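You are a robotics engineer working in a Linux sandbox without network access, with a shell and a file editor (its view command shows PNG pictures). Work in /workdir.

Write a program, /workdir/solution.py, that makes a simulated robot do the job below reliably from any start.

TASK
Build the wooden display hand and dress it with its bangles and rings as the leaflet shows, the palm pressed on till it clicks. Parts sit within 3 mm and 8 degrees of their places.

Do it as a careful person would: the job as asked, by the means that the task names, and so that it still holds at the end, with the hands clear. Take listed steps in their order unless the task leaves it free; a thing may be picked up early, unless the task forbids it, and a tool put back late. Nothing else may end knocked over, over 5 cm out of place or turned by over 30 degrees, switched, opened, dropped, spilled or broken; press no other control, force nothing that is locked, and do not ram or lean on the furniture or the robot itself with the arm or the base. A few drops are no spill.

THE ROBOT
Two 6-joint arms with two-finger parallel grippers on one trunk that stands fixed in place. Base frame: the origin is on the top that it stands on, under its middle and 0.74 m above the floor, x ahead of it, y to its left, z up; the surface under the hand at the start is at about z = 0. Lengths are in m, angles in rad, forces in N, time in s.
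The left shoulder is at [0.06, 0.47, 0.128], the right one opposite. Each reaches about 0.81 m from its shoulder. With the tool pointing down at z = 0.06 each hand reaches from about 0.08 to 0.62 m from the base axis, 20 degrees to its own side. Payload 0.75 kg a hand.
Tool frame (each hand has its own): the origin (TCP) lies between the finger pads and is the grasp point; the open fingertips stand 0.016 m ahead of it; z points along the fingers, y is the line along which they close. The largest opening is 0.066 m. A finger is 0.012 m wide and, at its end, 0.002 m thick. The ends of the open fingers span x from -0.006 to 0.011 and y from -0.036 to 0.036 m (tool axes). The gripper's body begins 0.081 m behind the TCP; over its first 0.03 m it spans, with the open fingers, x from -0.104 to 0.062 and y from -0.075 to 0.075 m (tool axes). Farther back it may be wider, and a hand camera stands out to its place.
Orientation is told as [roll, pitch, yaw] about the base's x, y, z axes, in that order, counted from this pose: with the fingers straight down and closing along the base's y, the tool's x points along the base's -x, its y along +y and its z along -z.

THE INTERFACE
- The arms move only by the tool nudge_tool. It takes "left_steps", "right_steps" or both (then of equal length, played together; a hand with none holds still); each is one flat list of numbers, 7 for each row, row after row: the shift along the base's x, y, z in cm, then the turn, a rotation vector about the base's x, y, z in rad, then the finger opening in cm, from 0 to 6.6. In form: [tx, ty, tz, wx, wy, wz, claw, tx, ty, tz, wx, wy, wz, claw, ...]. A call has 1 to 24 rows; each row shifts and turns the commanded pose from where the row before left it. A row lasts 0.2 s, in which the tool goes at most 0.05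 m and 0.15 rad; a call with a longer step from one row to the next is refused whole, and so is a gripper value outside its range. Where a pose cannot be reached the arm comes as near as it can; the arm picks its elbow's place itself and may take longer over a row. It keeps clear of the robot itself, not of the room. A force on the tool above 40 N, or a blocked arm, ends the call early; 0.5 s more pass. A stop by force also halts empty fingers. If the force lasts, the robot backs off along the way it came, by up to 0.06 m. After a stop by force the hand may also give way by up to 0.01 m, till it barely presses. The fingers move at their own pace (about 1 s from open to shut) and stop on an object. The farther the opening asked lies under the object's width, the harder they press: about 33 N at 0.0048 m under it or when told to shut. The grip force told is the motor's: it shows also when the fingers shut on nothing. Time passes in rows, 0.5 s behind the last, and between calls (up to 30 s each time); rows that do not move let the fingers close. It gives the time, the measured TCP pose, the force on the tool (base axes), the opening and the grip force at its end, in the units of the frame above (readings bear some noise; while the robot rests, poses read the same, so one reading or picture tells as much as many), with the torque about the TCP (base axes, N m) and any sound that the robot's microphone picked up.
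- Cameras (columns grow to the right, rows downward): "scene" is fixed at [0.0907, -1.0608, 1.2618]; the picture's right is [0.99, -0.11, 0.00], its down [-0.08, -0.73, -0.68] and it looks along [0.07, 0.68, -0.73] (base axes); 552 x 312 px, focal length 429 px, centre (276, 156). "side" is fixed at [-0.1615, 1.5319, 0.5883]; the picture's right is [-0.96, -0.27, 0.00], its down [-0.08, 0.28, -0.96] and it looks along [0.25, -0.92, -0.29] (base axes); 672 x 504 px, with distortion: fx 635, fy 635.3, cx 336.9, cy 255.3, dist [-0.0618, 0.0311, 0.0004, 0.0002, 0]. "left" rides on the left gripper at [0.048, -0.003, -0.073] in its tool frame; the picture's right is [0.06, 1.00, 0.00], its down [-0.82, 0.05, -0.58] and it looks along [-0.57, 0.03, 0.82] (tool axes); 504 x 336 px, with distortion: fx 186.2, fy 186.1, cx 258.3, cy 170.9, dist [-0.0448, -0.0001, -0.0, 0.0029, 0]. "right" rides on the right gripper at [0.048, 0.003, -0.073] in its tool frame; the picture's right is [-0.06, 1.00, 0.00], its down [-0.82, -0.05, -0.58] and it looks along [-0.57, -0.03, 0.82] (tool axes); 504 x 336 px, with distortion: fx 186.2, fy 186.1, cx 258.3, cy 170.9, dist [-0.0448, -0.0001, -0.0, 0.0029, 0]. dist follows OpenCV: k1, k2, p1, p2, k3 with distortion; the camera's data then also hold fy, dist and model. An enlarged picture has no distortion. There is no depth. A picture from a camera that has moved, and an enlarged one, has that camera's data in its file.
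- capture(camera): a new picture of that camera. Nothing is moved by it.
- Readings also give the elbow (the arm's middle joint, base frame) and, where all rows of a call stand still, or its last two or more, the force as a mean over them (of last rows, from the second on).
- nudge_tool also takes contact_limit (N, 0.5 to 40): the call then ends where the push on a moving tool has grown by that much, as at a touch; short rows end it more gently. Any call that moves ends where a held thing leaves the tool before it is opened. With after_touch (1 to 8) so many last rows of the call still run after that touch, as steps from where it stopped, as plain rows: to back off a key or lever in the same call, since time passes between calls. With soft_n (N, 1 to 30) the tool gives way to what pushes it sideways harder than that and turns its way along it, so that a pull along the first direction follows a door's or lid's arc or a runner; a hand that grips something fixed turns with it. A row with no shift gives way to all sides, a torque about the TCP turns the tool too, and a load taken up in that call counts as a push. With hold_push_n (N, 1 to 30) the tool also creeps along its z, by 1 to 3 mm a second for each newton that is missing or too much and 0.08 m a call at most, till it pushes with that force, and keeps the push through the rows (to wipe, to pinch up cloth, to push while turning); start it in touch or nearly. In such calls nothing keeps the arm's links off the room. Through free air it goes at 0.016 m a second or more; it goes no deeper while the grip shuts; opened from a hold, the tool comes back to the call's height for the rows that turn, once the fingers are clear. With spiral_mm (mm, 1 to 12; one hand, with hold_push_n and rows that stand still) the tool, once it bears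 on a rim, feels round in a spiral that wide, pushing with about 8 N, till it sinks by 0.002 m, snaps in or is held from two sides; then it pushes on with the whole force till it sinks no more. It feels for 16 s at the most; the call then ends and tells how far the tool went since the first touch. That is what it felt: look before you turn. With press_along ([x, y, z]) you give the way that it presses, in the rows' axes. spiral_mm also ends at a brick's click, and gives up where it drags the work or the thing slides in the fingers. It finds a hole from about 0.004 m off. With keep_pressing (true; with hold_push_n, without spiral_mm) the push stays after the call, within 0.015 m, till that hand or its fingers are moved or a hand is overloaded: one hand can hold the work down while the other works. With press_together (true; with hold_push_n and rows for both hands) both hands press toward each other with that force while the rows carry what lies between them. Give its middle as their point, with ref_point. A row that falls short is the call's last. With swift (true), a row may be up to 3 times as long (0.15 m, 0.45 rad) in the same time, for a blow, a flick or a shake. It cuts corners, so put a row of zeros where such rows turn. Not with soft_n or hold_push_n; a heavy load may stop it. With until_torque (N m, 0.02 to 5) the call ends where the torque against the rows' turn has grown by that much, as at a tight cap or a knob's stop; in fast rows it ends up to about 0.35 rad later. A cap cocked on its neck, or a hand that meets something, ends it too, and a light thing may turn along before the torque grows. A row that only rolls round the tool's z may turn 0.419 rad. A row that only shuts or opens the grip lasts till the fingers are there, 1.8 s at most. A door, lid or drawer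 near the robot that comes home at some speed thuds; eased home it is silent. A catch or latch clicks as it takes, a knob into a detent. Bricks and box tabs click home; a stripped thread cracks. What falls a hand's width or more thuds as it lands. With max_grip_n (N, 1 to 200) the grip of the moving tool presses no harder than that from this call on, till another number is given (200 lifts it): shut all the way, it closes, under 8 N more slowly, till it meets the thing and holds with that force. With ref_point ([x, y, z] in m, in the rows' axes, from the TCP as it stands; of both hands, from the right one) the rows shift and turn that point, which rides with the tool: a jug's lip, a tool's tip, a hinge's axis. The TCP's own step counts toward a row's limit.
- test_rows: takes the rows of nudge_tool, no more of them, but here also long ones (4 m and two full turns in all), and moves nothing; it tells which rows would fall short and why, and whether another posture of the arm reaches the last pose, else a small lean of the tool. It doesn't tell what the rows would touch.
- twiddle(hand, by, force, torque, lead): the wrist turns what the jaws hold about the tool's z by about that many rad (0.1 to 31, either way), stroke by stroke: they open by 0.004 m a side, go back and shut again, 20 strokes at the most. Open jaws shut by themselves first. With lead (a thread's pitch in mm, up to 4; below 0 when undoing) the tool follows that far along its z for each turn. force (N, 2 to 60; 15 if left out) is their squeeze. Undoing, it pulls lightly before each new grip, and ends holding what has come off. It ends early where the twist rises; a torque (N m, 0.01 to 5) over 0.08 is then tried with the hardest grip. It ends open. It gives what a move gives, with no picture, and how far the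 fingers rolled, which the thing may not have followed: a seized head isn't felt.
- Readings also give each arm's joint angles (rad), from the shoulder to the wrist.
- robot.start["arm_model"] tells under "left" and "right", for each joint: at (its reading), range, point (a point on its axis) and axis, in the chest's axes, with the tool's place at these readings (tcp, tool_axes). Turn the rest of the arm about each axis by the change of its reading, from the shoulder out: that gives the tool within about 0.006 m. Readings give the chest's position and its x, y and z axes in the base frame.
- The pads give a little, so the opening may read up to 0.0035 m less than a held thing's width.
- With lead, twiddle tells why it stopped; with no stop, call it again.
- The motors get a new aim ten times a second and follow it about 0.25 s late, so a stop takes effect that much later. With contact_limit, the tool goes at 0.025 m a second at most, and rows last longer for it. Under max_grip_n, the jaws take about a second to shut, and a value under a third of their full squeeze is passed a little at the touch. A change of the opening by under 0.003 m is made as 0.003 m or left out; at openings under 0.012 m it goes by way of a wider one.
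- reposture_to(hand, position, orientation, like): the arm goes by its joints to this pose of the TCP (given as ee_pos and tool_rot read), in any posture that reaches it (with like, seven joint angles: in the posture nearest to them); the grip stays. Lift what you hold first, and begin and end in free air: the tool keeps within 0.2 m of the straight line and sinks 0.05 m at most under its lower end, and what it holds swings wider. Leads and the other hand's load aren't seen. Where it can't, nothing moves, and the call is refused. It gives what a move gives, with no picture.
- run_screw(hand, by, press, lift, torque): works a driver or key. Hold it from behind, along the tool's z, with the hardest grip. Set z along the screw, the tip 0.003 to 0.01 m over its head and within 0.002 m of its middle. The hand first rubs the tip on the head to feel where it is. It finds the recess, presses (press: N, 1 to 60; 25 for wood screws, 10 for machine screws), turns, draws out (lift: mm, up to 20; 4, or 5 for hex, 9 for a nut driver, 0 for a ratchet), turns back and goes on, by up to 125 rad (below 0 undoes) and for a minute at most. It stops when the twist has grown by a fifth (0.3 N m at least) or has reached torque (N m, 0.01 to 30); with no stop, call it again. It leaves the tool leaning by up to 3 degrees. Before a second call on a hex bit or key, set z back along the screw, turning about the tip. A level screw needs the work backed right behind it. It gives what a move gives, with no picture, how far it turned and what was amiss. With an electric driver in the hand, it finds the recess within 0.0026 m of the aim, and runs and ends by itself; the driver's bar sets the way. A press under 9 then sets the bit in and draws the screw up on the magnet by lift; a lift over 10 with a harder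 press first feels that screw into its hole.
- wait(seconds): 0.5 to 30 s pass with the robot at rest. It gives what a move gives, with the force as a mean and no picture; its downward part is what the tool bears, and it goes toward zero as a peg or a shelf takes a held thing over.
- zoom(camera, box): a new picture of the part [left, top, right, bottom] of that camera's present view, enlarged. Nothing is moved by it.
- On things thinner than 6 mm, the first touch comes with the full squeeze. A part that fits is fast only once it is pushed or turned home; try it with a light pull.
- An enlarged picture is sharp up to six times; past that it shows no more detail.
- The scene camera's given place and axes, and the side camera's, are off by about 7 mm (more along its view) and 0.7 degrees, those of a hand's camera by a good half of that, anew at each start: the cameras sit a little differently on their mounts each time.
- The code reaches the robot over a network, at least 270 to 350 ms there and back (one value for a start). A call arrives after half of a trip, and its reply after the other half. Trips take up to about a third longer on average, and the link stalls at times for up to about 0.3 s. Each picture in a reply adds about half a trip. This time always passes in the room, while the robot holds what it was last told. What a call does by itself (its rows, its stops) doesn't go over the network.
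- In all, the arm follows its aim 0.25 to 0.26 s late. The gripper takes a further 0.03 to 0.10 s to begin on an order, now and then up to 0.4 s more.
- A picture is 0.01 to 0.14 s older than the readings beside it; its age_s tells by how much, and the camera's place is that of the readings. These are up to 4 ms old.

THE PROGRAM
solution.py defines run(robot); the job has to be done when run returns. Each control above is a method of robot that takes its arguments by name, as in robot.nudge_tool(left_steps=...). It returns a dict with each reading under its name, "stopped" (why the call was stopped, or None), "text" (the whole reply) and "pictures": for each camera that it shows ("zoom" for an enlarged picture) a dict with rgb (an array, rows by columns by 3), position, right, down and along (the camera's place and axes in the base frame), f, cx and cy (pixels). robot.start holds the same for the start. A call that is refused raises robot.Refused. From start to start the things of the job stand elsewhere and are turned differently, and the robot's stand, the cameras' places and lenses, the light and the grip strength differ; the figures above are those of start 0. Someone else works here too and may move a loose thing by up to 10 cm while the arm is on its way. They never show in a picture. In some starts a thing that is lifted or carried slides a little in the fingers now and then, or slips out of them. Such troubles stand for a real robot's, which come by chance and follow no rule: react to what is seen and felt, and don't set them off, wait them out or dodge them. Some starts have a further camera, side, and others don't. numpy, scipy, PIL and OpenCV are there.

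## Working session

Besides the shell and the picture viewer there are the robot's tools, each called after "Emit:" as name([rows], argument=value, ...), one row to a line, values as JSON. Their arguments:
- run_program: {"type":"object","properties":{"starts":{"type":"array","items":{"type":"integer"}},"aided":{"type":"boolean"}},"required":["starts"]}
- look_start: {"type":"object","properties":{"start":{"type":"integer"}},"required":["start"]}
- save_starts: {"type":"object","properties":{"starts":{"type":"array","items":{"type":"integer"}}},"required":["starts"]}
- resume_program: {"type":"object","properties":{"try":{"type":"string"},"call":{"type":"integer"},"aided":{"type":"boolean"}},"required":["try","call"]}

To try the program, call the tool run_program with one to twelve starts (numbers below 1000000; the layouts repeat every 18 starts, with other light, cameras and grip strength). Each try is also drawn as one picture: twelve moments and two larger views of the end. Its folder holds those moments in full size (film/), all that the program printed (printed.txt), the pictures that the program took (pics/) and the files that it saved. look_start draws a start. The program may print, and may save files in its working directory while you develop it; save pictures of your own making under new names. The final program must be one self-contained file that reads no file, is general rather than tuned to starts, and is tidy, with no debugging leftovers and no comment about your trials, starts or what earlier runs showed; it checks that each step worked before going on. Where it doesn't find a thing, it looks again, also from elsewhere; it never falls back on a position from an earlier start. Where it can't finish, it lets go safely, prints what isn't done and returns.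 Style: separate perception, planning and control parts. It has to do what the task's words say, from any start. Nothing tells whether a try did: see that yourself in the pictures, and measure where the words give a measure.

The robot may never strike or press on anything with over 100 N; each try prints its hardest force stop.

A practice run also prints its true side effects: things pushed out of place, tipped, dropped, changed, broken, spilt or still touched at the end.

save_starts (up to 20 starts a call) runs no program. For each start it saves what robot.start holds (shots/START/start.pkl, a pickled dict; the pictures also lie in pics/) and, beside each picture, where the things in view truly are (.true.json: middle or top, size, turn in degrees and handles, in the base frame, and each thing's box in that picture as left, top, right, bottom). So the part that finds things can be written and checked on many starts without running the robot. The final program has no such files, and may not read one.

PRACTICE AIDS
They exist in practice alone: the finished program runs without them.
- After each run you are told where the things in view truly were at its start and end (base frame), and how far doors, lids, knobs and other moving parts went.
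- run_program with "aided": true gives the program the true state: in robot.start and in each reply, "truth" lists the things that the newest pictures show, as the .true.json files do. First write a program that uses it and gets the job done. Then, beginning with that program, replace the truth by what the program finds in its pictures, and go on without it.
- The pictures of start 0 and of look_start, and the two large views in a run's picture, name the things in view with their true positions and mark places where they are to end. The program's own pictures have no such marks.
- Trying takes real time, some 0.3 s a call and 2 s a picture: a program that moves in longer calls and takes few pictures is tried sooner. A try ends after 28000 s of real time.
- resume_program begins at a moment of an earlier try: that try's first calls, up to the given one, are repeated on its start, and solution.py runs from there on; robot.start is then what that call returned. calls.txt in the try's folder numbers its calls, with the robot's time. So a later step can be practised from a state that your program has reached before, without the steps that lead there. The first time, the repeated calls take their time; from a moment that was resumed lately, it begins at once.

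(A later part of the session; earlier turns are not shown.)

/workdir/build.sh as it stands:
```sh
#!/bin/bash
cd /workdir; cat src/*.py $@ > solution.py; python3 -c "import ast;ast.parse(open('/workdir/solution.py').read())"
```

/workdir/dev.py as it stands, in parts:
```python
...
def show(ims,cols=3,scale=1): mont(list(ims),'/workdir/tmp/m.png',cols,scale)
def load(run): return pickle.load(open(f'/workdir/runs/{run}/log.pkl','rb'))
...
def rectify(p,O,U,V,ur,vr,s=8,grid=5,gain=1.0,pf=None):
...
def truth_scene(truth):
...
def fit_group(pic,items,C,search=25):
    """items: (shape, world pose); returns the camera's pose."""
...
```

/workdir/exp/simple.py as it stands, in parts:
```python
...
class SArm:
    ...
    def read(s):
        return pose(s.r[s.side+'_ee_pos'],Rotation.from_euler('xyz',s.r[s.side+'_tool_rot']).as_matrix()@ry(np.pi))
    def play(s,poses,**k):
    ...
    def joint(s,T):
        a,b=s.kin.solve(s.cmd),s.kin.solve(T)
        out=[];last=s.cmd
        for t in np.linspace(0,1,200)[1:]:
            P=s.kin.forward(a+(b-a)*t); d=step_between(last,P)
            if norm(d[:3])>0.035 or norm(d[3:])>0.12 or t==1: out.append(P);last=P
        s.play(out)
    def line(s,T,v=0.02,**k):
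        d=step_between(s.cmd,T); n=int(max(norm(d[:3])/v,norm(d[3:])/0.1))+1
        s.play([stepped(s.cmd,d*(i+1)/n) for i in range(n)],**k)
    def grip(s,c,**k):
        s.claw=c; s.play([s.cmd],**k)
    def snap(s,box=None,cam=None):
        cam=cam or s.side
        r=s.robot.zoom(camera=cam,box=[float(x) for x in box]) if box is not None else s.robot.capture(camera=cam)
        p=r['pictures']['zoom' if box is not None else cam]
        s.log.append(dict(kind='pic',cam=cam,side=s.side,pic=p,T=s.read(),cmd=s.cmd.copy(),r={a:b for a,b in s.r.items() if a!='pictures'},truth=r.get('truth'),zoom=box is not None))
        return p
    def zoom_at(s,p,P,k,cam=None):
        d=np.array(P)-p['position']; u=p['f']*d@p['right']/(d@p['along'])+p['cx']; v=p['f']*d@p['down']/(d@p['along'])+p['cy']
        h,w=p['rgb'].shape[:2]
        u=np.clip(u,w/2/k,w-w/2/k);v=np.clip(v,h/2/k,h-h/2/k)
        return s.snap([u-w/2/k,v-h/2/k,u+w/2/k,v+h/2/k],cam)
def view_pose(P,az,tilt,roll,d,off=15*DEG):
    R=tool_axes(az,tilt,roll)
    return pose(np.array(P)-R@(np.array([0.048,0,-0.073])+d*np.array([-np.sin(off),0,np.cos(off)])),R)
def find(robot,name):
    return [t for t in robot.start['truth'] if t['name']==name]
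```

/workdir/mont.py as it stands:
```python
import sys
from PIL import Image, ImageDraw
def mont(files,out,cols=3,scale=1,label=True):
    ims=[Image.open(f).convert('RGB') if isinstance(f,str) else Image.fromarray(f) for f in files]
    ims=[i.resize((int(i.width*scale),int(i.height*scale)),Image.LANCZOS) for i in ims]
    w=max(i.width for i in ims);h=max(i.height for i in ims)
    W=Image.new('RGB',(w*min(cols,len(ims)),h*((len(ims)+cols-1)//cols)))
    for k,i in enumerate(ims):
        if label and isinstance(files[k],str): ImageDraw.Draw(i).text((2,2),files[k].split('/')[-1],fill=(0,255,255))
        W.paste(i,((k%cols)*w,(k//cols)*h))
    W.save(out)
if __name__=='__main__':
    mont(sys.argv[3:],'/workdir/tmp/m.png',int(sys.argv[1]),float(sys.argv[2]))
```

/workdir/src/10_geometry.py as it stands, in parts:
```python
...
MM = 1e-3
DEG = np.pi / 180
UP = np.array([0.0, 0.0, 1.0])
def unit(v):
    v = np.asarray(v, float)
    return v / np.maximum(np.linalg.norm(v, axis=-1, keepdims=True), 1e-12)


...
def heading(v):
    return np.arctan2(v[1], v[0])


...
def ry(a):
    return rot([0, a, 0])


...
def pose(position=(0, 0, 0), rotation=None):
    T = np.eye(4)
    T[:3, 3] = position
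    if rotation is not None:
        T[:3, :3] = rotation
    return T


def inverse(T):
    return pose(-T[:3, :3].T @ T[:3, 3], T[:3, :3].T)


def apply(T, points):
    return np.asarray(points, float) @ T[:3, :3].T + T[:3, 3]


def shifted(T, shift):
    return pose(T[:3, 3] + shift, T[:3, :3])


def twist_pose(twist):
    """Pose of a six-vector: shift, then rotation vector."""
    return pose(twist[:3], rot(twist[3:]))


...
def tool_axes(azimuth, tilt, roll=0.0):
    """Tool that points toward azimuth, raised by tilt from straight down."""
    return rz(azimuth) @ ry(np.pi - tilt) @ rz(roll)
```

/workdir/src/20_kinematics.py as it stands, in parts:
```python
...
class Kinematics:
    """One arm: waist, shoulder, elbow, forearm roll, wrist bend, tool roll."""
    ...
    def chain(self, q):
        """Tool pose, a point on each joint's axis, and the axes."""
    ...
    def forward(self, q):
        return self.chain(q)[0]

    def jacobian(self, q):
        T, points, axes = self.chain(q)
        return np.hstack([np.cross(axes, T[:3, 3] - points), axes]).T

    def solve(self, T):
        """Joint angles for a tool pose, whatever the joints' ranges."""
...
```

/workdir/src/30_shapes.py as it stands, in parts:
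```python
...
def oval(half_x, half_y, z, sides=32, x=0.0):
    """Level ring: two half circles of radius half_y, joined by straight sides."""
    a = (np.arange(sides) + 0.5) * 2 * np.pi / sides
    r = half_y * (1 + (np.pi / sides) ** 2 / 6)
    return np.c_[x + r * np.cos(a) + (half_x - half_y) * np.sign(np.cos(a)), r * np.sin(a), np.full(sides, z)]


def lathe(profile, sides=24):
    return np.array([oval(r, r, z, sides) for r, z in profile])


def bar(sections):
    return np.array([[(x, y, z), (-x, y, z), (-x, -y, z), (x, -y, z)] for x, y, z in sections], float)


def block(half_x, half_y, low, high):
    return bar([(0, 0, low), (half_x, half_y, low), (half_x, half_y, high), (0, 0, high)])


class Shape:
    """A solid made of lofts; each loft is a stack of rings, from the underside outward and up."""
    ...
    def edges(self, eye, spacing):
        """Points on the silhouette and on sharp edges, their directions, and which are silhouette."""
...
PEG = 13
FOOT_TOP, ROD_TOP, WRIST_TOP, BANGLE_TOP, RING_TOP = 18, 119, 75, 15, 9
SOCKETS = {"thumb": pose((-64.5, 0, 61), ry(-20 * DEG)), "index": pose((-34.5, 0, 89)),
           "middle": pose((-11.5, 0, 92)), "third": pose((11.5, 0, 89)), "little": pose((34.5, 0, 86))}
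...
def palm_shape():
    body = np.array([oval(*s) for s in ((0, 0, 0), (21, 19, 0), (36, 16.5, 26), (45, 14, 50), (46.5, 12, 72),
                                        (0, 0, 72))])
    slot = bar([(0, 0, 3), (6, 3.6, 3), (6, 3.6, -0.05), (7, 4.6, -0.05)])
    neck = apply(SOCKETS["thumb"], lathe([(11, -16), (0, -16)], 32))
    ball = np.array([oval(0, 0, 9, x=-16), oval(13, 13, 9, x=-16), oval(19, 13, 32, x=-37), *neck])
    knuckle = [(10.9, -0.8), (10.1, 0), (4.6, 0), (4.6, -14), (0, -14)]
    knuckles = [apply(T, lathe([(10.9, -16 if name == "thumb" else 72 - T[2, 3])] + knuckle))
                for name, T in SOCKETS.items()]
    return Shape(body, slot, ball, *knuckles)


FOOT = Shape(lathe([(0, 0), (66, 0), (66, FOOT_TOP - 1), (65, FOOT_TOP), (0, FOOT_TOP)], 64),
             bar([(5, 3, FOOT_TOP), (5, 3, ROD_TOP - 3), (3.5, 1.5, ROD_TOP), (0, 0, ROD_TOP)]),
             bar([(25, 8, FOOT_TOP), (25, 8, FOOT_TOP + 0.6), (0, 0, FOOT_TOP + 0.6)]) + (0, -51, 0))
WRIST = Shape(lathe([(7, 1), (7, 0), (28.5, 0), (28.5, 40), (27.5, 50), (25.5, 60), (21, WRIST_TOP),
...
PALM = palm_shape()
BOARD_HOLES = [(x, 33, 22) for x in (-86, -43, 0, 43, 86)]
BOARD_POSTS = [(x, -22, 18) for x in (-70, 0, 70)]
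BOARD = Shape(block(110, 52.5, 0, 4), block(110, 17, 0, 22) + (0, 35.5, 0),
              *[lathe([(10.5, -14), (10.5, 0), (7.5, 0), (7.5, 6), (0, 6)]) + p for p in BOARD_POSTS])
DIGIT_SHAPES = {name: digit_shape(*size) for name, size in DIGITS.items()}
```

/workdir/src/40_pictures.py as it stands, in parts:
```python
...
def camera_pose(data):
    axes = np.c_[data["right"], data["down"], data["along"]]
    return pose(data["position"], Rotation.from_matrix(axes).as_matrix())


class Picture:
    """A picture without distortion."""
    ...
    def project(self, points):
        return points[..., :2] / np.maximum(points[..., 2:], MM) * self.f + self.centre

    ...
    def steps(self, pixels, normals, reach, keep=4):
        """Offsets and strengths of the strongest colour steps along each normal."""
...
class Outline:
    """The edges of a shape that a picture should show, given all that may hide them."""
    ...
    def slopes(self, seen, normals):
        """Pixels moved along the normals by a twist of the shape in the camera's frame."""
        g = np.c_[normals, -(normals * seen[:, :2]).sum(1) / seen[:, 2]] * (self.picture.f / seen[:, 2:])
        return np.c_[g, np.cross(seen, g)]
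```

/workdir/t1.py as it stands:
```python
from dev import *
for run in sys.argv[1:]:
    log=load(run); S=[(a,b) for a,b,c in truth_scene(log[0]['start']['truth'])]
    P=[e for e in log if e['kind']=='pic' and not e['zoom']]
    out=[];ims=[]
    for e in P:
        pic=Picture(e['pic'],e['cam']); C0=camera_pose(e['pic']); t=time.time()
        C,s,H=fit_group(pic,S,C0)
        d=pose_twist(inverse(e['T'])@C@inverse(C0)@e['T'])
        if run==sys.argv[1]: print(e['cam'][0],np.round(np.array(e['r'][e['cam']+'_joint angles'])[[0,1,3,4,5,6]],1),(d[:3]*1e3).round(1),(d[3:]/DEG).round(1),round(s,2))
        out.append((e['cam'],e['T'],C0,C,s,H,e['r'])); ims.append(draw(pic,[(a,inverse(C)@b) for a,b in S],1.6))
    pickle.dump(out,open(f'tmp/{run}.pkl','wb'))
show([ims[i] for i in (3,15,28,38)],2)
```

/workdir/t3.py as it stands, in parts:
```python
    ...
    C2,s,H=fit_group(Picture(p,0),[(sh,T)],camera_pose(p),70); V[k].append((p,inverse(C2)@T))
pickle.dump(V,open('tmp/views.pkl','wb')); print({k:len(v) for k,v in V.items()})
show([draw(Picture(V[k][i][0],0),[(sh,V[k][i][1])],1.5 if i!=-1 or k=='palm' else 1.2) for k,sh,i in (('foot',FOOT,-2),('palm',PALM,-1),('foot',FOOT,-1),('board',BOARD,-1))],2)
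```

View /workdir/tmp/m.png

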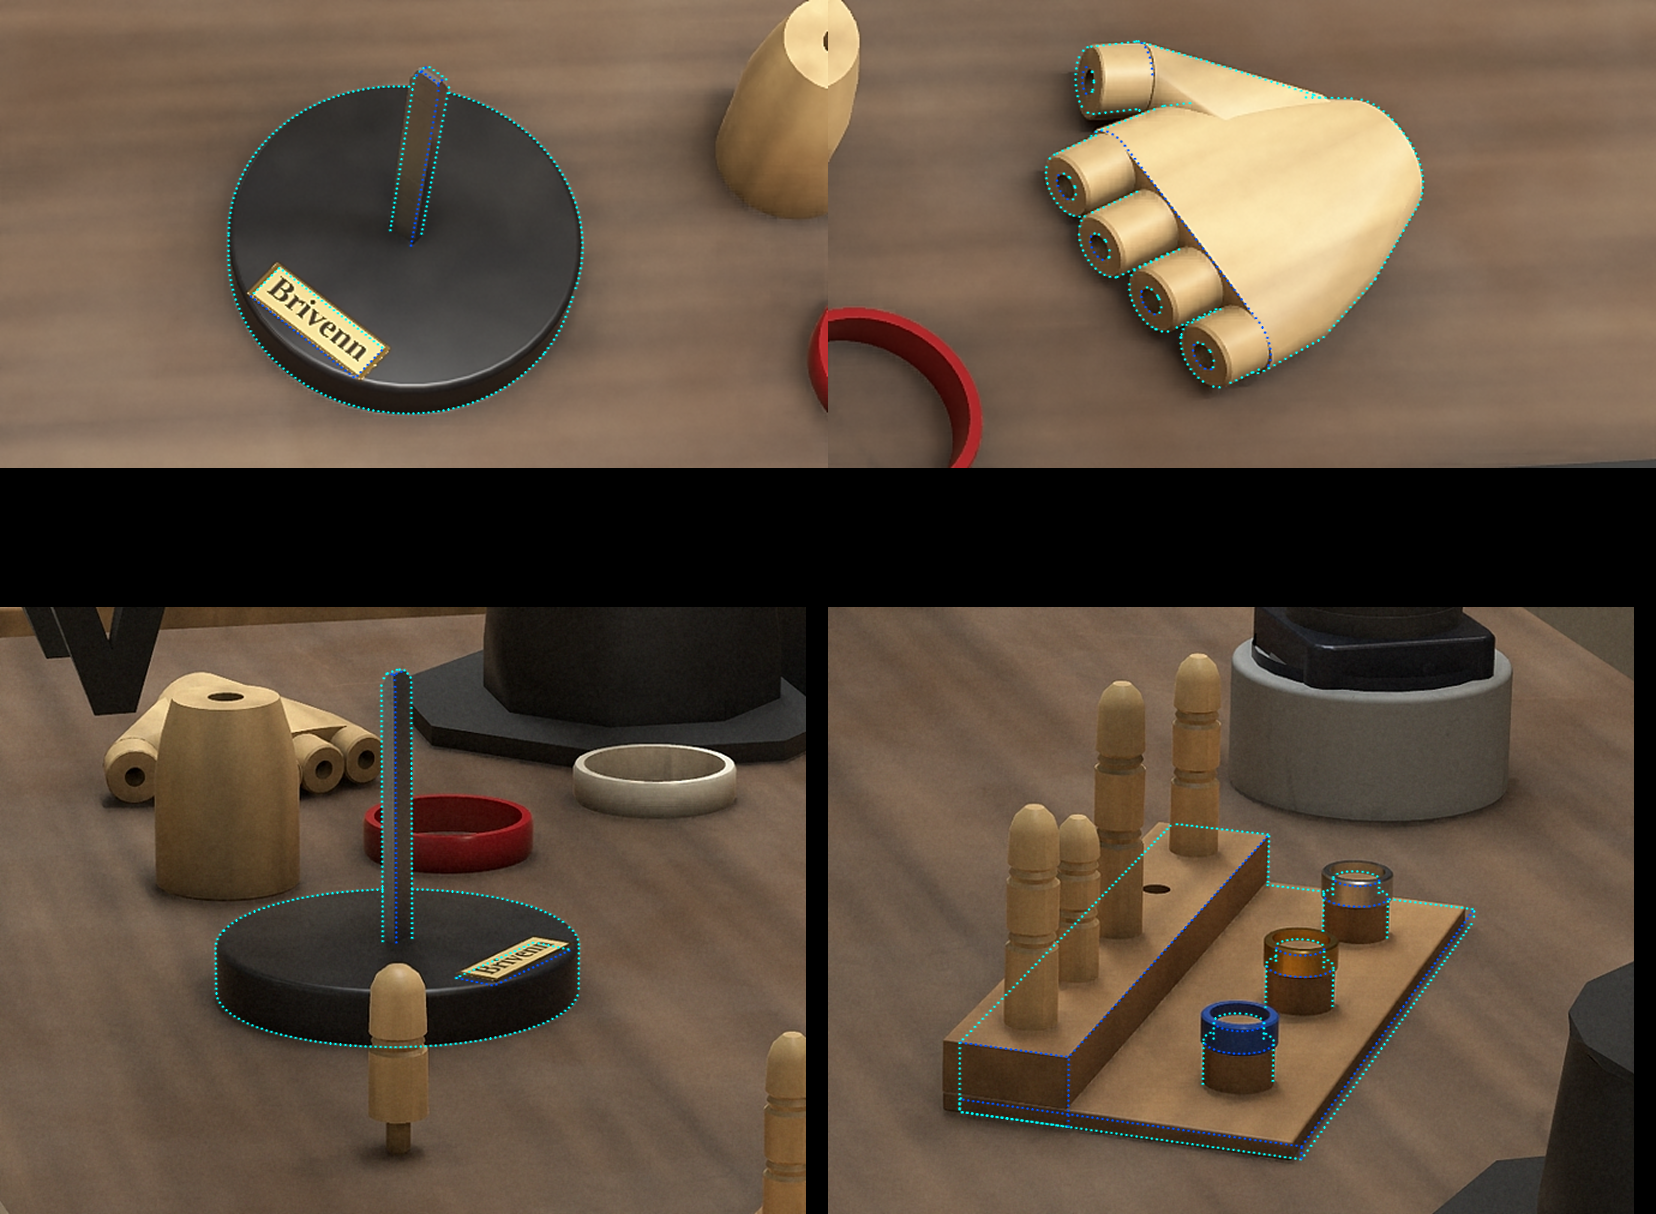

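```bash
cd /workdir; cat > shapefit.py <<'E'
from dev import *
from scipy.spatial import cKDTree
def shapefit(make,par,views,iters=(8,5,4,3,3),prior=0.3,extra=lambda M:[],poseprior=[1e3]*3+[1e1]*3):
    keys=list(par); pics=[Picture(p,0) for p,M in views]; Ms=[M.copy() for p,M in views]
    for reach in iters:
        sh=make(**par); alt=[make(**{**par,k:par[k]+0.2}) for k in keys]
        Hs=np.eye(len(keys))*prior; g=np.zeros(len(keys)); store=[]; rs=[]
        for pic,M in zip(pics,Ms):
            o=Outline(pic,sh,M,extra(M),3); seen,px,n=o.at(M); off,st=pic.steps(px,n,reach)
            sig=reach/2.5
            w=np.minimum(st/0.15,1)**2*np.exp(-off**2/2/sig**2); w=w/(w.sum(1,keepdims=True)+0.15)
            W=w.sum(1); e=(w*off).sum(1)/(W+1e-9)
            Jp=o.slopes(seen,n); Js=[]
            eye=inverse(M)[:3,3]
            for a in alt:
                P2,_,_=a.edges(eye,1/pic.f); d,i=cKDTree(P2).query(o.points)
                Js.append(np.where(d<1.5e-3,((pic.project(apply(M,P2[i]))-px)*n).sum(1)/0.2,0))
            Js=np.array(Js).T
            A=np.linalg.inv(Jp.T@(Jp*W[:,None])+np.diag(poseprior)); B=Jp.T@(Js*W[:,None]); gp=Jp.T@(W*e)
            Hs+=Js.T@(Js*W[:,None])-B.T@A@B; g+=Js.T@(W*e)-B.T@A@gp; store.append((A,B,gp)); rs.append((np.sqrt((W*e*e).sum()/W.sum()),W.mean()))
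        ds=np.linalg.solve(Hs+np.eye(len(keys))*3,g)
        for k,d in zip(keys,ds): par[k]+=d
        Ms=[twist_pose(A@(gp-B@ds))@M for (A,B,gp),M in zip(store,Ms)]
        print(np.mean(rs,0))
    print({k:(round(float(par[k]),2),round(float(s),2)) for k,s in zip(keys,np.sqrt(np.diag(np.linalg.inv(Hs))))})
    return Ms
def foot(h,a,b,c,t,px,py,y,z,top):
    return Shape(lathe([(0,0),(66,0),(66,h-1),(65,h),(0,h)],64),bar([(a,b,h),(a,b,top-c),(a-t,b-t,top),(0,0,top)]),bar([(px+.02,py+.02,z-.01),(px,py,z),(0,0,z)])*1+(0,y,0),bar([(px,py,z-0.3),(px,py,z),(0,0,z)])+(0,y,0))
def board(w,y0,top,base,py,pr,hy,hx,hr,pitch):
    return Shape(block(110,w,0,base),bar([(110,(w-y0)/2,base),(110,(w-y0)/2,top),(0,0,top)])+(0,(w+y0)/2,0),lathe([(hr+1,0.02),(hr,0.02),(hr,-1)])+(hx,hy,top),
      *[lathe([(pr,base),(pr,18),(11.3,18),(11.3,27),(8.9,27),(8.9,20),(0,20)])+(x*pitch,py,0) for x in (-1,0,1)])
def palm(a0,b0,a1,b1,z1,a2,b2,z2,a3,b3,z3,zi,zt,zl,p,r,hr,tx,tz,ta,tr,tl,bx,bz,br,cx,cz,cr,ch):
    S={"thumb": pose((tx,0,tz),ry(-ta*DEG)),"i":pose((-1.5*p,0,zi)),"m":pose((-.5*p,0,92)),"t":pose((.5*p,0,zt)),"l":pose((1.5*p,0,zl))}
    body=np.array([oval(*s) for s in ((0,0,0),(a0,b0,0),(a1,b1,z1),(a2,b2,z2),(a3,b3,z3),(0,0,z3))])
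    neck=apply(S["thumb"],lathe([(tr,-tl),(0,-tl)],32))
    ball=np.array([oval(0,0,bz,x=bx),oval(br,br,bz,x=bx),oval(cr,13,cz,x=cx),*neck])
    return Shape(body,ball,*[apply(T,lathe([(R,-tl if n=="thumb" else z3-T[2,3]),(R,-ch),(R-ch,0),(hr,0),(hr,-14),(0,-14)])) for n,T in S.items() for R in [tr if n=='thumb' else r]])
PP=dict(a0=21,b0=19,a1=36,b1=16.5,z1=26,a2=45,b2=14,z2=50,a3=46.5,b3=12,z3=72,zi=89,zt=89,zl=86,p=23,r=10.9,hr=4.6,tx=-64.5,tz=61,ta=20,tr=11,tl=16,bx=-16,bz=9,br=13,cx=-37,cz=32,cr=19,ch=0.8)
if __name__=='__main__':
    V=pickle.load(open('tmp/views.pkl','rb'))
    shapefit(foot,dict(h=18,a=5,b=2.5,c=3,t=1.5,px=25,py=8,y=-51,z=18.6,top=119),V['foot'])
    shapefit(board,dict(w=52.5,y0=15,top=22,base=4,py=-22,pr=10.5,hy=33,hx=43,hr=4.7,pitch=70),V['board'],(10,8,5,4,3,3),extra=lambda M:[(DIGIT_SHAPES[n],M@pose((x*MM,.033,.022))) for n,x in (('index',-86),('little',-43),('middle',0),('third',86))])
    shapefit(palm,PP,V['palm'])
E
time python3 shapefit.py
```

```text
[1.118 0.843]
[0.622 0.827]
[0.529 0.818]
[0.493 0.802]
[0.441 0.807]
{'h': (19.33, 0.1), 'a': (5.98, 0.02), 'b': (2.58, 0.01), 'c': (4.5, 0.12), 't': (1.54, 0.03), 'px': (25.49, 0.03), 'py': (8.27, 0.02), 'y': (-50.22, 0.02), 'z': (20.66, 0.07), 'top': (119.64, 0.09)}
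[1.755 0.861]
[1.196 0.861]
[0.827 0.84 ]
[0.713 0.833]
[0.622 0.817]
[0.563 0.823]
{'w': (52.42, 0.02), 'y0': (14.43, 0.03), 'top': (22.41, 0.05), 'base': (5.44, 0.04), 'py': (-25.61, 0.03), 'pr': (10.48, 0.05), 'hy': (33.42, 0.07), 'hx': (43.03, 0.07), 'hr': (4.53, 0.05), 'pitch': (70.29, 0.03)}
[0.933 0.824]
[0.672 0.803]
[0.587 0.793]
[0.52  0.779]
[0.489 0.783]
{'a0': (20.69, 0.04), 'b0': (18.41, 0.08), 'a1': (35.61, 0.1), 'b1': (15.51, 0.37), 'z1': (25.88, 0.19), 'a2': (45.03, 0.05), 'b2': (11.34, 0.24), 'z2': (50.11, 0.17), 'a3': (46.48, 0.04), 'b3': (12.23, 0.05), 'z3': (72.17, 0.03), 'zi': (88.96, 0.04), 'zt': (88.98, 0.04), 'zl': (85.88, 0.04), 'p': (22.95, 0.02), 'r': (10.93, 0.02), 'hr': (4.23, 0.05), 'tx': (-63.73, 0.05), 'tz': (60.78, 0.04), 'ta': (23.83, 0.16), 'tr': (11.73, 0.03), 'tl': (15.47, 0.05), 'bx': (-14.86, 0.12), 'bz': (8.11, 0.06), 'br': (13.45, 0.09), 'cx': (-36.03, 0.6), 'cz': (31.65, 0.55), 'cr': (20.24, 0.1), 'ch': (0.75, 0.05)}
real	0m9.649s
user	0m9.458s
sys	0m0.140s
```

```bash
cd /workdir; python3 - <<'E'
import re
s=open('src/30_shapes.py').read()
s=s.replace("= 18, 119, 75, 15, 9","= 19.7, 119.3, 75, 15, 9")
s=s.replace("pose((-64.5, 0, 61), ry(-20 * DEG))","pose((-63.7, 0, 60.8), ry(-24.5 * DEG))")
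s=s.replace("(21, 19, 0), (36, 16.5, 26), (45, 14, 50), (46.5, 12, 72)","(20.8, 18.8, 0), (35.7, 16, 26), (45, 13, 50), (46.5, 12, 72)")
s=s.replace("(6, 3.6, 3), (6, 3.6, -0.05), (7, 4.6, -0.05)","(6.5, 3, 3), (6.5, 3, -0.05), (7.5, 4, -0.05)")
s=s.replace("""    neck = apply(SOCKETS["thumb"], lathe([(11, -16), (0, -16)], 32))
    ball = np.array([oval(0, 0, 9, x=-16), oval(13, 13, 9, x=-16), oval(19, 13, 32, x=-37), *neck])
    knuckle = [(10.9, -0.8), (10.1, 0), (4.6, 0), (4.6, -14), (0, -14)]
    knuckles = [apply(T, lathe([(10.9, -16 if name == "thumb" else 72 - T[2, 3])] + knuckle))
                for name, T in SOCKETS.items()]
""","""    neck = apply(SOCKETS["thumb"], lathe([(11.8, -15.5), (0, -15.5)], 32))
    ball = np.array([oval(0, 0, 8, x=-15), oval(13.4, 13.4, 8, x=-15), oval(20.2, 13, 31.6, x=-36), *neck])
    knuckles = []
    for name, T in SOCKETS.items():
        r, low = (11.8, -15.5) if name == "thumb" else (11, 72 - T[2, 3])
        knuckles.append(apply(T, lathe([(r, low), (r, -0.8), (r - 0.8, 0), (4.4, 0), (4.4, -14), (0, -14)])))
""")
s=s.replace("bar([(5, 3, FOOT_TOP), (5, 3, ROD_TOP - 3), (3.5, 1.5, ROD_TOP), (0, 0, ROD_TOP)])","bar([(6, 2.5, FOOT_TOP), (6, 2.5, ROD_TOP - 4.5), (4.5, 1, ROD_TOP), (0, 0, ROD_TOP)])")
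s=s.replace("bar([(25, 8, FOOT_TOP), (25, 8, FOOT_TOP + 0.6), (0, 0, FOOT_TOP + 0.6)]) + (0, -51, 0)","bar([(25.5, 8.3, 20.3), (25.5, 8.3, 20.6), (0, 0, 20.6)]) + (0, -50.2, 0)")
s=s.replace("(x, 33, 22)","(x, 33.5, 22)").replace("(x, -22, 18)","(x, -25.5, 18)")
s=s.replace("block(110, 52.5, 0, 4), block(110, 17, 0, 22) + (0, 35.5, 0)","block(110, 52.5, 0, 5), block(110, 19, 5, 22)[1:] + (0, 33.5, 0)").replace("(10.5, -14)","(10.5, -13)")
open('src/30_shapes.py','w').write(s)
E
cat > exp/e2.py <<'E'
def run(robot):
    log=[dict(kind='start',start=robot.start)]
    L,R=SArm(robot,'left',log),SArm(robot,'right',log)
    try:
        sp=robot.start['pictures']['side']
        R.joint(pose([0.3,-0.55,0.3],tool_axes(0,0)))
        P=np.array([0.3,0.6,0.25]); v=unit(sp['position']-P-[0,0,.05]); z=unit(-UP-v*(-UP@v))
        for x in (np.cross(v,z),-v):
            L.joint(pose(P,np.c_[x,np.cross(z,x),z]))
            L.zoom_at(sp,L.read()[:3,3]+[0,0,0.1],1.8,'side'); L.zoom_at(sp,L.read()[:3,3]+[0,0,0.03],4,'side')
        L.joint(pose([0.3,0.45,0.15],tool_axes(0,-35*DEG)))
        for c in (6.6,4,2,0):
            L.grip(c); L.snap([0,0,504,336]); L.snap([132,50,384,218])
        L.grip(6.6)
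        L.line(shifted(L.cmd,[0,0,.1]))
        F=np.array(find(robot,'display foot')[0]['centre']); az=heading(F-L.kin.shoulder)
        for tilt in (0,30):
            L.joint(view_pose(F,az,tilt*DEG,0,0.25)); q0=L.kin.solve(L.cmd)
            for k in [*range(0,7),*range(5,-7,-1),*range(-5,7)]:
                L.play([L.kin.forward(q0+k*np.array([3,3,-3,6,6,8])*1e-3)]*2); log[-1]['tri']=tilt
                if k%2==0: L.snap([132,20,384,188]); log[-1]['tri']=tilt
    finally:
        pickle.dump(log,open('log.pkl','wb'))
E
./build.sh exp/simple.py exp/e2.py;  python3 t1.py 005_start8 005_start16 >/dev/null; python3 t2.py | grep -E "^(left|right) o(g|gs)? "
```

```text
left o 14 rms [1.82 1.45 2.24 0.26 0.41 0.12] off [-0.4 -1.3  0.6 -1.6 -3.4  1. ] mount [-5.3 -0.  -2.1] [ 0.4 -0.3  1. ] []
left og 14 rms [1.72 1.3  1.44 0.31 0.38 0.13] off [-0.4 -1.9  0.5 -1.7 -3.4  1. ] mount [-5.2 -0.5 -2.1] [ 0.4 -0.2  1. ] [ 0.  3.  1. 27. -4. -6.]
left ogs 14 rms [1.53 1.32 1.41 0.29 0.4  0.13] off [-0.4 -1.   0.2 -1.7 -3.4  1. ] mount [-5.2 -0.4 -2. ] [ 0.4 -0.2  1. ] [  0.   3.   2.  41.  16.   0.   0. -17.   3.  -2.  -4.  -1.]
right o 22 rms [0.98 1.5  0.74 0.35 0.27 0.11] off [ 0.7 -0.   0.1 -1.1 -0.7  0.9] mount [-5.  -1.7  2.3] [-0.  -0.3  0.9] []
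right og 22 rms [1.   1.52 0.71 0.34 0.27 0.1 ] off [ 0.7 -0.1  0.1 -1.1 -0.8  0.9] mount [-4.9 -1.6  2.1] [-0.  -0.3  0.9] [  0.   0.   0.  -3. -20.   7.]
right ogs 22 rms [1.05 1.52 0.7  0.34 0.25 0.11] off [ 0.7 -0.1 -0.  -1.1 -0.8  0.9] mount [-4.8 -1.6  2.1] [-0.  -0.3  0.9] [  0.   0.   1.   7. -19.   0.   0.  -1.  -0.  -2.  -0.   2.]
left o 17 rms [1.94 2.39 2.23 0.69 0.47 0.15] off [ 0.3 -0.1 -0.5 -0.   0.8 -1.1] mount [-0.8  4.9 -2.4] [-0.3 -0.2 -1.1] []
left og 17 rms [1.87 2.41 2.24 0.6  0.43 0.21] off [ 0.3 -0.7 -1.1 -0.   0.9 -1.1] mount [-1.   4.7 -1.3] [-0.4 -0.3 -1.1] [ 0.  2.  3. 24.  6. 16.]
left ogs 17 rms [1.84 2.47 2.27 0.59 0.42 0.21] off [ 0.3 -0.3 -0.6 -0.   0.9 -1.1] mount [-1.   4.7 -1.4] [-0.4 -0.3 -1.1] [  0.   2.   4.  33.  -7.   0.   0.  -5. -11.  -1.   2.   5.]
right o 16 rms [1.22 0.84 1.16 0.21 0.26 0.09] off [-1.3 -0.7  0.6  3.7  0.1  0.1] mount [ 1.5 -0.3 -1. ] [ 0.  -0.3  0.1] []
right og 16 rms [1.3  0.86 0.98 0.18 0.25 0.09] off [-1.3 -1.   0.7  3.8  0.1  0.1] mount [ 1.7 -0.4 -1.2] [ 0.  -0.2  0.1] [  0.   1.  -0. -12.  -4.  -2.]
right ogs 16 rms [1.29 0.86 0.98 0.19 0.25 0.09] off [-1.3 -0.5  0.4  3.8  0.   0.1] mount [ 1.7 -0.4 -1.2] [ 0.  -0.2  0.1] [ 0.  1. -0. -8.  1. -0.  0. -8.  6. -1. -1. -1.]
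```

Emit:
run_program(starts=[4], aided=true)

```text
start 4: the program ran to its end; ended at 136 s after 118 calls; force stops 0; side effects: none; picture: runs/006_start4/film.png
truly, at the start (base frame, m): display foot middle [0.284, 0.135, 0.06], turned 26.0 degrees; wooden wrist middle [0.054, -0.096, 0.038], turned -174.0 degrees; resin bangle middle [0.239, -0.295, 0.008], turned 58.0 degrees; resin bangle middle [0.375, -0.046, 0.008], turned 154.0 degrees; resin bangle middle [0.5, -0.198, 0.008], turned 145.0 degrees; wooden thumb middle [0.345, 0.472, 0.032], turned 150.0 degrees; medium wooden finger middle [0.278, 0.473, 0.049], turned -87.0 degrees; long wooden finger middle [0.283, 0.387, 0.056], turned -87.0 degrees; medium wooden finger middle [0.288, 0.301, 0.049], turned -87.0 degrees; short wooden finger middle [0.281, 0.43, 0.041], turned -87.0 degrees; band ring middle [0.224, 0.384, 0.023], turned -87.0 degrees; band ring middle [0.228, 0.314, 0.023], turned -87.0 degrees; band ring middle [0.22, 0.454, 0.023], turned -87.0 degrees; wooden palm middle [0.076, -0.208, 0.015], turned -11.0 degrees; peg board middle [0.249, 0.385, 0.012], turned -87.0 degrees; leaflet middle [0.632, 0.41, 0.133], turned -91.0 degrees
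truly, at the end (base frame, m): display foot middle [0.284, 0.135, 0.06], turned 26.0 degrees; wooden wrist middle [0.054, -0.096, 0.038], turned -174.0 degrees; resin bangle middle [0.239, -0.295, 0.008], turned 58.0 degrees; resin bangle middle [0.375, -0.046, 0.008], turned 154.0 degrees; resin bangle middle [0.5, -0.198, 0.008], turned 145.0 degrees; wooden thumb middle [0.345, 0.472, 0.032], turned 150.0 degrees; medium wooden finger middle [0.278, 0.473, 0.049], turned -87.0 degrees; long wooden finger middle [0.283, 0.387, 0.056], turned -87.0 degrees; medium wooden finger middle [0.288, 0.301, 0.049], turned -87.0 degrees; short wooden finger middle [0.281, 0.43, 0.041], turned -87.0 degrees; band ring middle [0.224, 0.384, 0.023], turned -87.0 degrees; band ring middle [0.228, 0.314, 0.023], turned -87.0 degrees; band ring middle [0.22, 0.454, 0.023], turned -87.0 degrees; wooden palm middle [0.076, -0.208, 0.015], turned -11.0 degrees; peg board middle [0.249, 0.385, 0.012], turned -87.0 degrees; leaflet middle [0.632, 0.41, 0.133], turned -91.0 degrees
```

```bash
cd /workdir; python3 - <<'E'
from dev import *
log=load('006_start4'); kin=Kinematics(log[0]['start']['arm_model']['left'],np.array([0,0,.128]))
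P=[e for e in log if e['kind']=='pic']
ims=[]
for i,ax in ((0,0),(2,1)):
    T=P[i]['T']
    ims.append(np.hstack([rectify(P[i]['pic'],T[:3,3],T[:3,ax],-T[:3,2],(-140,110),(-30,250),2,10,2.0),rectify(P[i+1]['pic'],T[:3,3],T[:3,ax],-T[:3,2],(-70,70),(-25,87),5,5,2.0)]))
show(ims,1)
for tilt in (0,30):
    ref=None
    for e in log:
        if e.get('tri')==tilt and e['kind']=='pic':
            q=kin.solve(e['T']); qc=kin.solve(e['cmd']); J=kin.jacobian(q); tau=-J.T@np.r_[e['r']['left_contact_force'],e['r']['left_torque']]
            pic=Picture(e['pic'],0); S=[(a,b) for a,b,c in truth_scene(log[0]['start']['truth'])]
            C0=camera_pose(e['pic']); C,s,H=fit_group(pic,S,C0,40); F=S[0][1][:3,3]
            d=(pic.project(apply(inverse(C),F))-pic.project(apply(inverse(C0),F)))/pic.f*1e3
            if ref is None: ref=(qc,d)
            print(tilt,round((qc-ref[0])[0]/3e-3),((qc-q)*1e3).round(1),tau.round(2),(d-ref[1]).round(1))
# stiffness and sag
def grav(kin,q):
    T,p,a=kin.chain(q); ms=[((p[1]+p[2])/2,2),((p[2]+p[3])/2,4),(p[3]+T[:3,2]*0.075-T[:3,0]*0.012,6)]
    return np.array([sum(m*9.81*np.cross(c-p[j],-UP)@a[j] for m,(c,n) in zip((.8,.75,.65),ms) if j<n) for j in range(6)])
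for run in('005_start8','005_start16','006_start4'):
  log=load(run)
  for side in('left','right'):
    kin=Kinematics(log[0]['start']['arm_model'][side],np.array([0,0,.128])); D=[]
    for e in log:
        if e['kind']=='move' and e['side']==side:
            r=e['r']; q=np.array(r[side+'_joint angles'])[kin.used]*kin.sign
            D.append((kin.solve(e['cmd'])-q,-kin.jacobian(q).T@np.r_[r[side+'_contact_force'],r[side+'_torque']],grav(kin,q)))
    if len(D)<10: continue
    D=np.array(D); o=[]
    for j in range(6):
        A=np.c_[D[:,0,j],D[:,2,j],np.ones(len(D))]; x=np.linalg.lstsq(A,D[:,1,j],rcond=None)[0]
        o.append([x[0],x[1],(D[:,1,j]-A@x).std(),np.percentile(abs(D[:,1,j]),75),np.percentile(abs(D[:,0,j]-np.median(D[:,0,j])),75)*1e3,np.mean(D[:,0,j])*1e3])
    print(run,side,'kp,g,res,|tau|,|dq|,mean dq');print(np.array(o).T.round(2))
E
```

```text
0 0 [  0.9   0.1 -20.2  -1.9   6.    8.3] [-0.2  -0.66 -2.86 -0.02 -1.87  0.01] [0. 0.]
0 2 [  3.1   4.4 -23.4   2.8  14.1   3.3] [ 0.07 -0.41 -2.6   0.1  -1.47  0.01] [ 2.  -1.1]
0 4 [  5.    0.4 -17.9   0.1   7.1   5.5] [ 0.32 -1.04 -3.58  0.27 -1.85  0.01] [ 1.8 -2.2]
0 6 [  2.3   2.7 -19.4   4.1  11.    3.3] [ 0.3  -0.9  -2.96  0.29 -1.47  0.02] [ 3.6 -3.2]
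0 4 [ -0.6  -4.7 -10.2   1.8   2.6  -2.1] [-0.03  0.3   0.6   0.01  0.06  0.02] [ 2.3 -2.4]
0 2 [ -0.7 -10.5  -6.9  -2.5   1.7  -2.8] [-0.66  0.18  0.84 -0.42  0.46 -0.03] [ 1.8 -1.5]
0 0 [ -1.3 -16.4  -5.1  -2.1   2.5  -5. ] [-0.24  1.13  2.5  -0.19  1.03 -0.01] [ 0.5 -0.6]
0 -2 [ -0.4 -23.   -6.3  -4.9   6.4  -2.9] [-0.14  0.8   3.22 -0.1   1.72 -0.01] [-1.1  1. ]
0 -4 [  0.7 -27.2  -6.7  -4.8   4.6   6. ] [-0.13  0.12  2.43 -0.12  1.56 -0.01] [-3.2  1.8]
0 -6 [ -0.1 -30.9  -4.6  -3.1   3.2   3.8] [-0.31  0.24  3.09 -0.14  1.97  0.01] [-5.6  2.7]
0 -4 [  2.9 -23.5 -13.    2.   13.3   0.9] [-0.05  0.26  2.63  0.05  1.81  0.02] [-3.4  2.4]
0 -2 [  5.1 -16.3 -16.7  -1.8   9.2   4.6] [-0.14 -1.06 -1.03  0.02  0.05  0.03] [-2.3  0.2]
0 0 [  6.6 -10.2 -20.9  -1.9  15.    9. ] [ 0.36 -1.   -2.17  0.26 -0.83  0.03] [-0.9 -0.3]
0 2 [  5.2  -4.4 -18.1  -2.2  10.6   8.3] [ 0.15 -0.73 -2.73  0.11 -1.38 -0.02] [ 0.6 -0.9]
0 4 [  3.9   1.3 -20.9   0.3  14.2   8.6] [ 0.09 -1.02 -3.55  0.16 -1.82  0.01] [ 3.  -1.6]
0 6 [  6.1  -0.  -19.7   1.2  10.    8.9] [ 0.28 -1.24 -3.62  0.31 -1.74  0.01] [ 2.5 -3.1]
30 0 [  1.4 -15.4  -6.3  -1.1   1.1   2.3] [-0.16  0.12  2.66 -0.04  1.43  0.  ] [0. 0.]
30 2 [  9.4  -9.3 -13.2  -7.    8.1  16.4] [ 0.13 -0.73 -0.28  0.1   0.3   0.02] [ 0.7 -0.7]
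30 4 [  7.3  -2.5 -18.2 -12.2   9.3  15.5] [-0.12 -0.82 -2.35  0.02 -0.89  0.01] [ 2.1 -2.6]
30 6 [  9.2   5.  -21.6 -13.9   8.6  19.6] [-0.25 -1.12 -3.05 -0.02 -1.16  0.03] [ 2.1 -4.2]
30 4 [  6.3  -2.7 -12.2 -10.    5.5  14.9] [-0.11  0.02  0.34 -0.13  0.   -0.03] [ 3.4 -2.5]
30 2 [ 1.1 -7.9 -8.4 -4.3  7.   7.5] [-0.43  0.61  2.21 -0.27  0.85 -0.04] [ 1.3 -0.7]
30 0 [ -2.5 -13.   -7.9   5.8   7.3  -8.1] [ 0.07  0.01  2.13 -0.02  1.17 -0.02] [0.7 0.4]
30 -2 [  2.5 -14.1  -7.1  -9.1   3.9  11.6] [-0.1   0.32  2.98 -0.11  1.5  -0.04] [-1.7 -0.2]
30 -4 [  1.2 -16.8  -5.1  -6.3   4.6   5.2] [-0.07  0.4   2.64 -0.12  1.27 -0.06] [-2.6  2. ]
30 -6 [  1.3 -17.8  -4.1  -6.5   2.3   6. ] [ 0.04  0.23  2.75 -0.    1.41 -0.02] [-4.2  3.9]
30 -4 [  2.8 -10.5 -12.   -5.   12.3   7.2] [ 0.02 -0.36  0.34  0.08  0.54  0.04] [-2.2  2.8]
30 -2 [  6.3  -4.9 -16.3  -3.1   6.1  11.9] [ 0.21 -0.97 -2.99  0.17 -1.19  0.06] [-0.9  1.1]
30 0 [  7.6   1.9 -18.6 -11.7   8.   14.4] [-0.46 -1.12 -2.96 -0.21 -1.12 -0.01] [-0.  0.]
30 2 [  5.6   6.1 -19.1   0.7   9.5   8.4] [ 0.3  -0.66 -2.87  0.26 -1.3   0.06] [ 1.7 -1.8]
30 4 [  3.3   4.9 -18.4  -3.    4.    9.7] [ 0.05 -1.11 -2.95  0.11 -1.14  0.04] [ 1.8 -3.1]
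30 6 [  6.3   6.1 -19.1  -4.9   6.5   4.4] [ 0.15 -0.85 -3.14  0.16 -1.35  0.01] [ 3.7 -4.1]
005_start8 left kp,g,res,|tau|,|dq|,mean dq
[[ 18.65   9.01 197.84   2.49 -57.73   1.49]
 [  0.    -0.12  -0.17   0.75  -1.74   0.15]
 [  0.55   0.51   1.3    0.2    1.3    0.03]
 [  0.66   0.8    2.6    0.26   1.52   0.04]
 [  4.39  16.19   9.57   7.78   8.49   6.17]
 [  1.4   -8.73  -9.2   -5.5   -2.36   3.4 ]]
005_start8 right kp,g,res,|tau|,|dq|,mean dq
[[ 19.49 -15.6  238.29  10.48 -11.56   1.51]
 [  0.    -0.36   8.74   0.22  -2.45  -1.23]
 [  0.46   0.92   2.55   0.25   2.08   0.03]
 [  0.53   1.65   3.64   0.33   2.6    0.03]
 [  6.51  16.71  10.8    9.39   7.79   6.72]
 [  0.36 -14.92   7.19   0.8  -14.61  -0.34]]
005_start16 left kp,g,res,|tau|,|dq|,mean dq
[[ 19.5  -25.81 163.81  -1.36 -11.68   0.99]
 [  0.    -0.15  -2.5   -0.64  -5.87   0.47]
 [  0.76   0.52   2.04   0.33   1.85   0.03]
 [  0.52   0.93   3.39   0.37   2.43   0.03]
 [  5.26  14.67  12.81   9.43   9.62   6.45]
 [ -0.5  -11.97  -9.41  -0.99   0.64  -0.67]]
005_start16 right kp,g,res,|tau|,|dq|,mean dq
[[ 18.23   4.56  76.34 -20.22 -20.82   0.71]
 [ -0.    -0.25   6.77  -0.06  -0.65   0.42]
 [  0.79   0.72   2.57   0.26   1.91   0.03]
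 [  0.9    1.14   3.24   0.39   2.22   0.03]
 [  5.28  24.15  17.19   7.66  16.42   9.7 ]
 [  1.32 -14.59  10.45  -4.48 -19.     8.66]]
006_start4 left kp,g,res,|tau|,|dq|,mean dq
[[  30.    -14.85  340.13   16.91 -125.58    0.39]
 [   0.     -0.01    1.49    0.21    0.44    0.05]
 [   0.23    0.63    0.79    0.14    1.07    0.03]
 [   0.3     0.85    2.88    0.17    1.47    0.03]
 [   3.     11.      7.59    4.      5.      5.  ]
 [   2.56   -7.64  -12.52   -1.95    6.37    3.78]]
```

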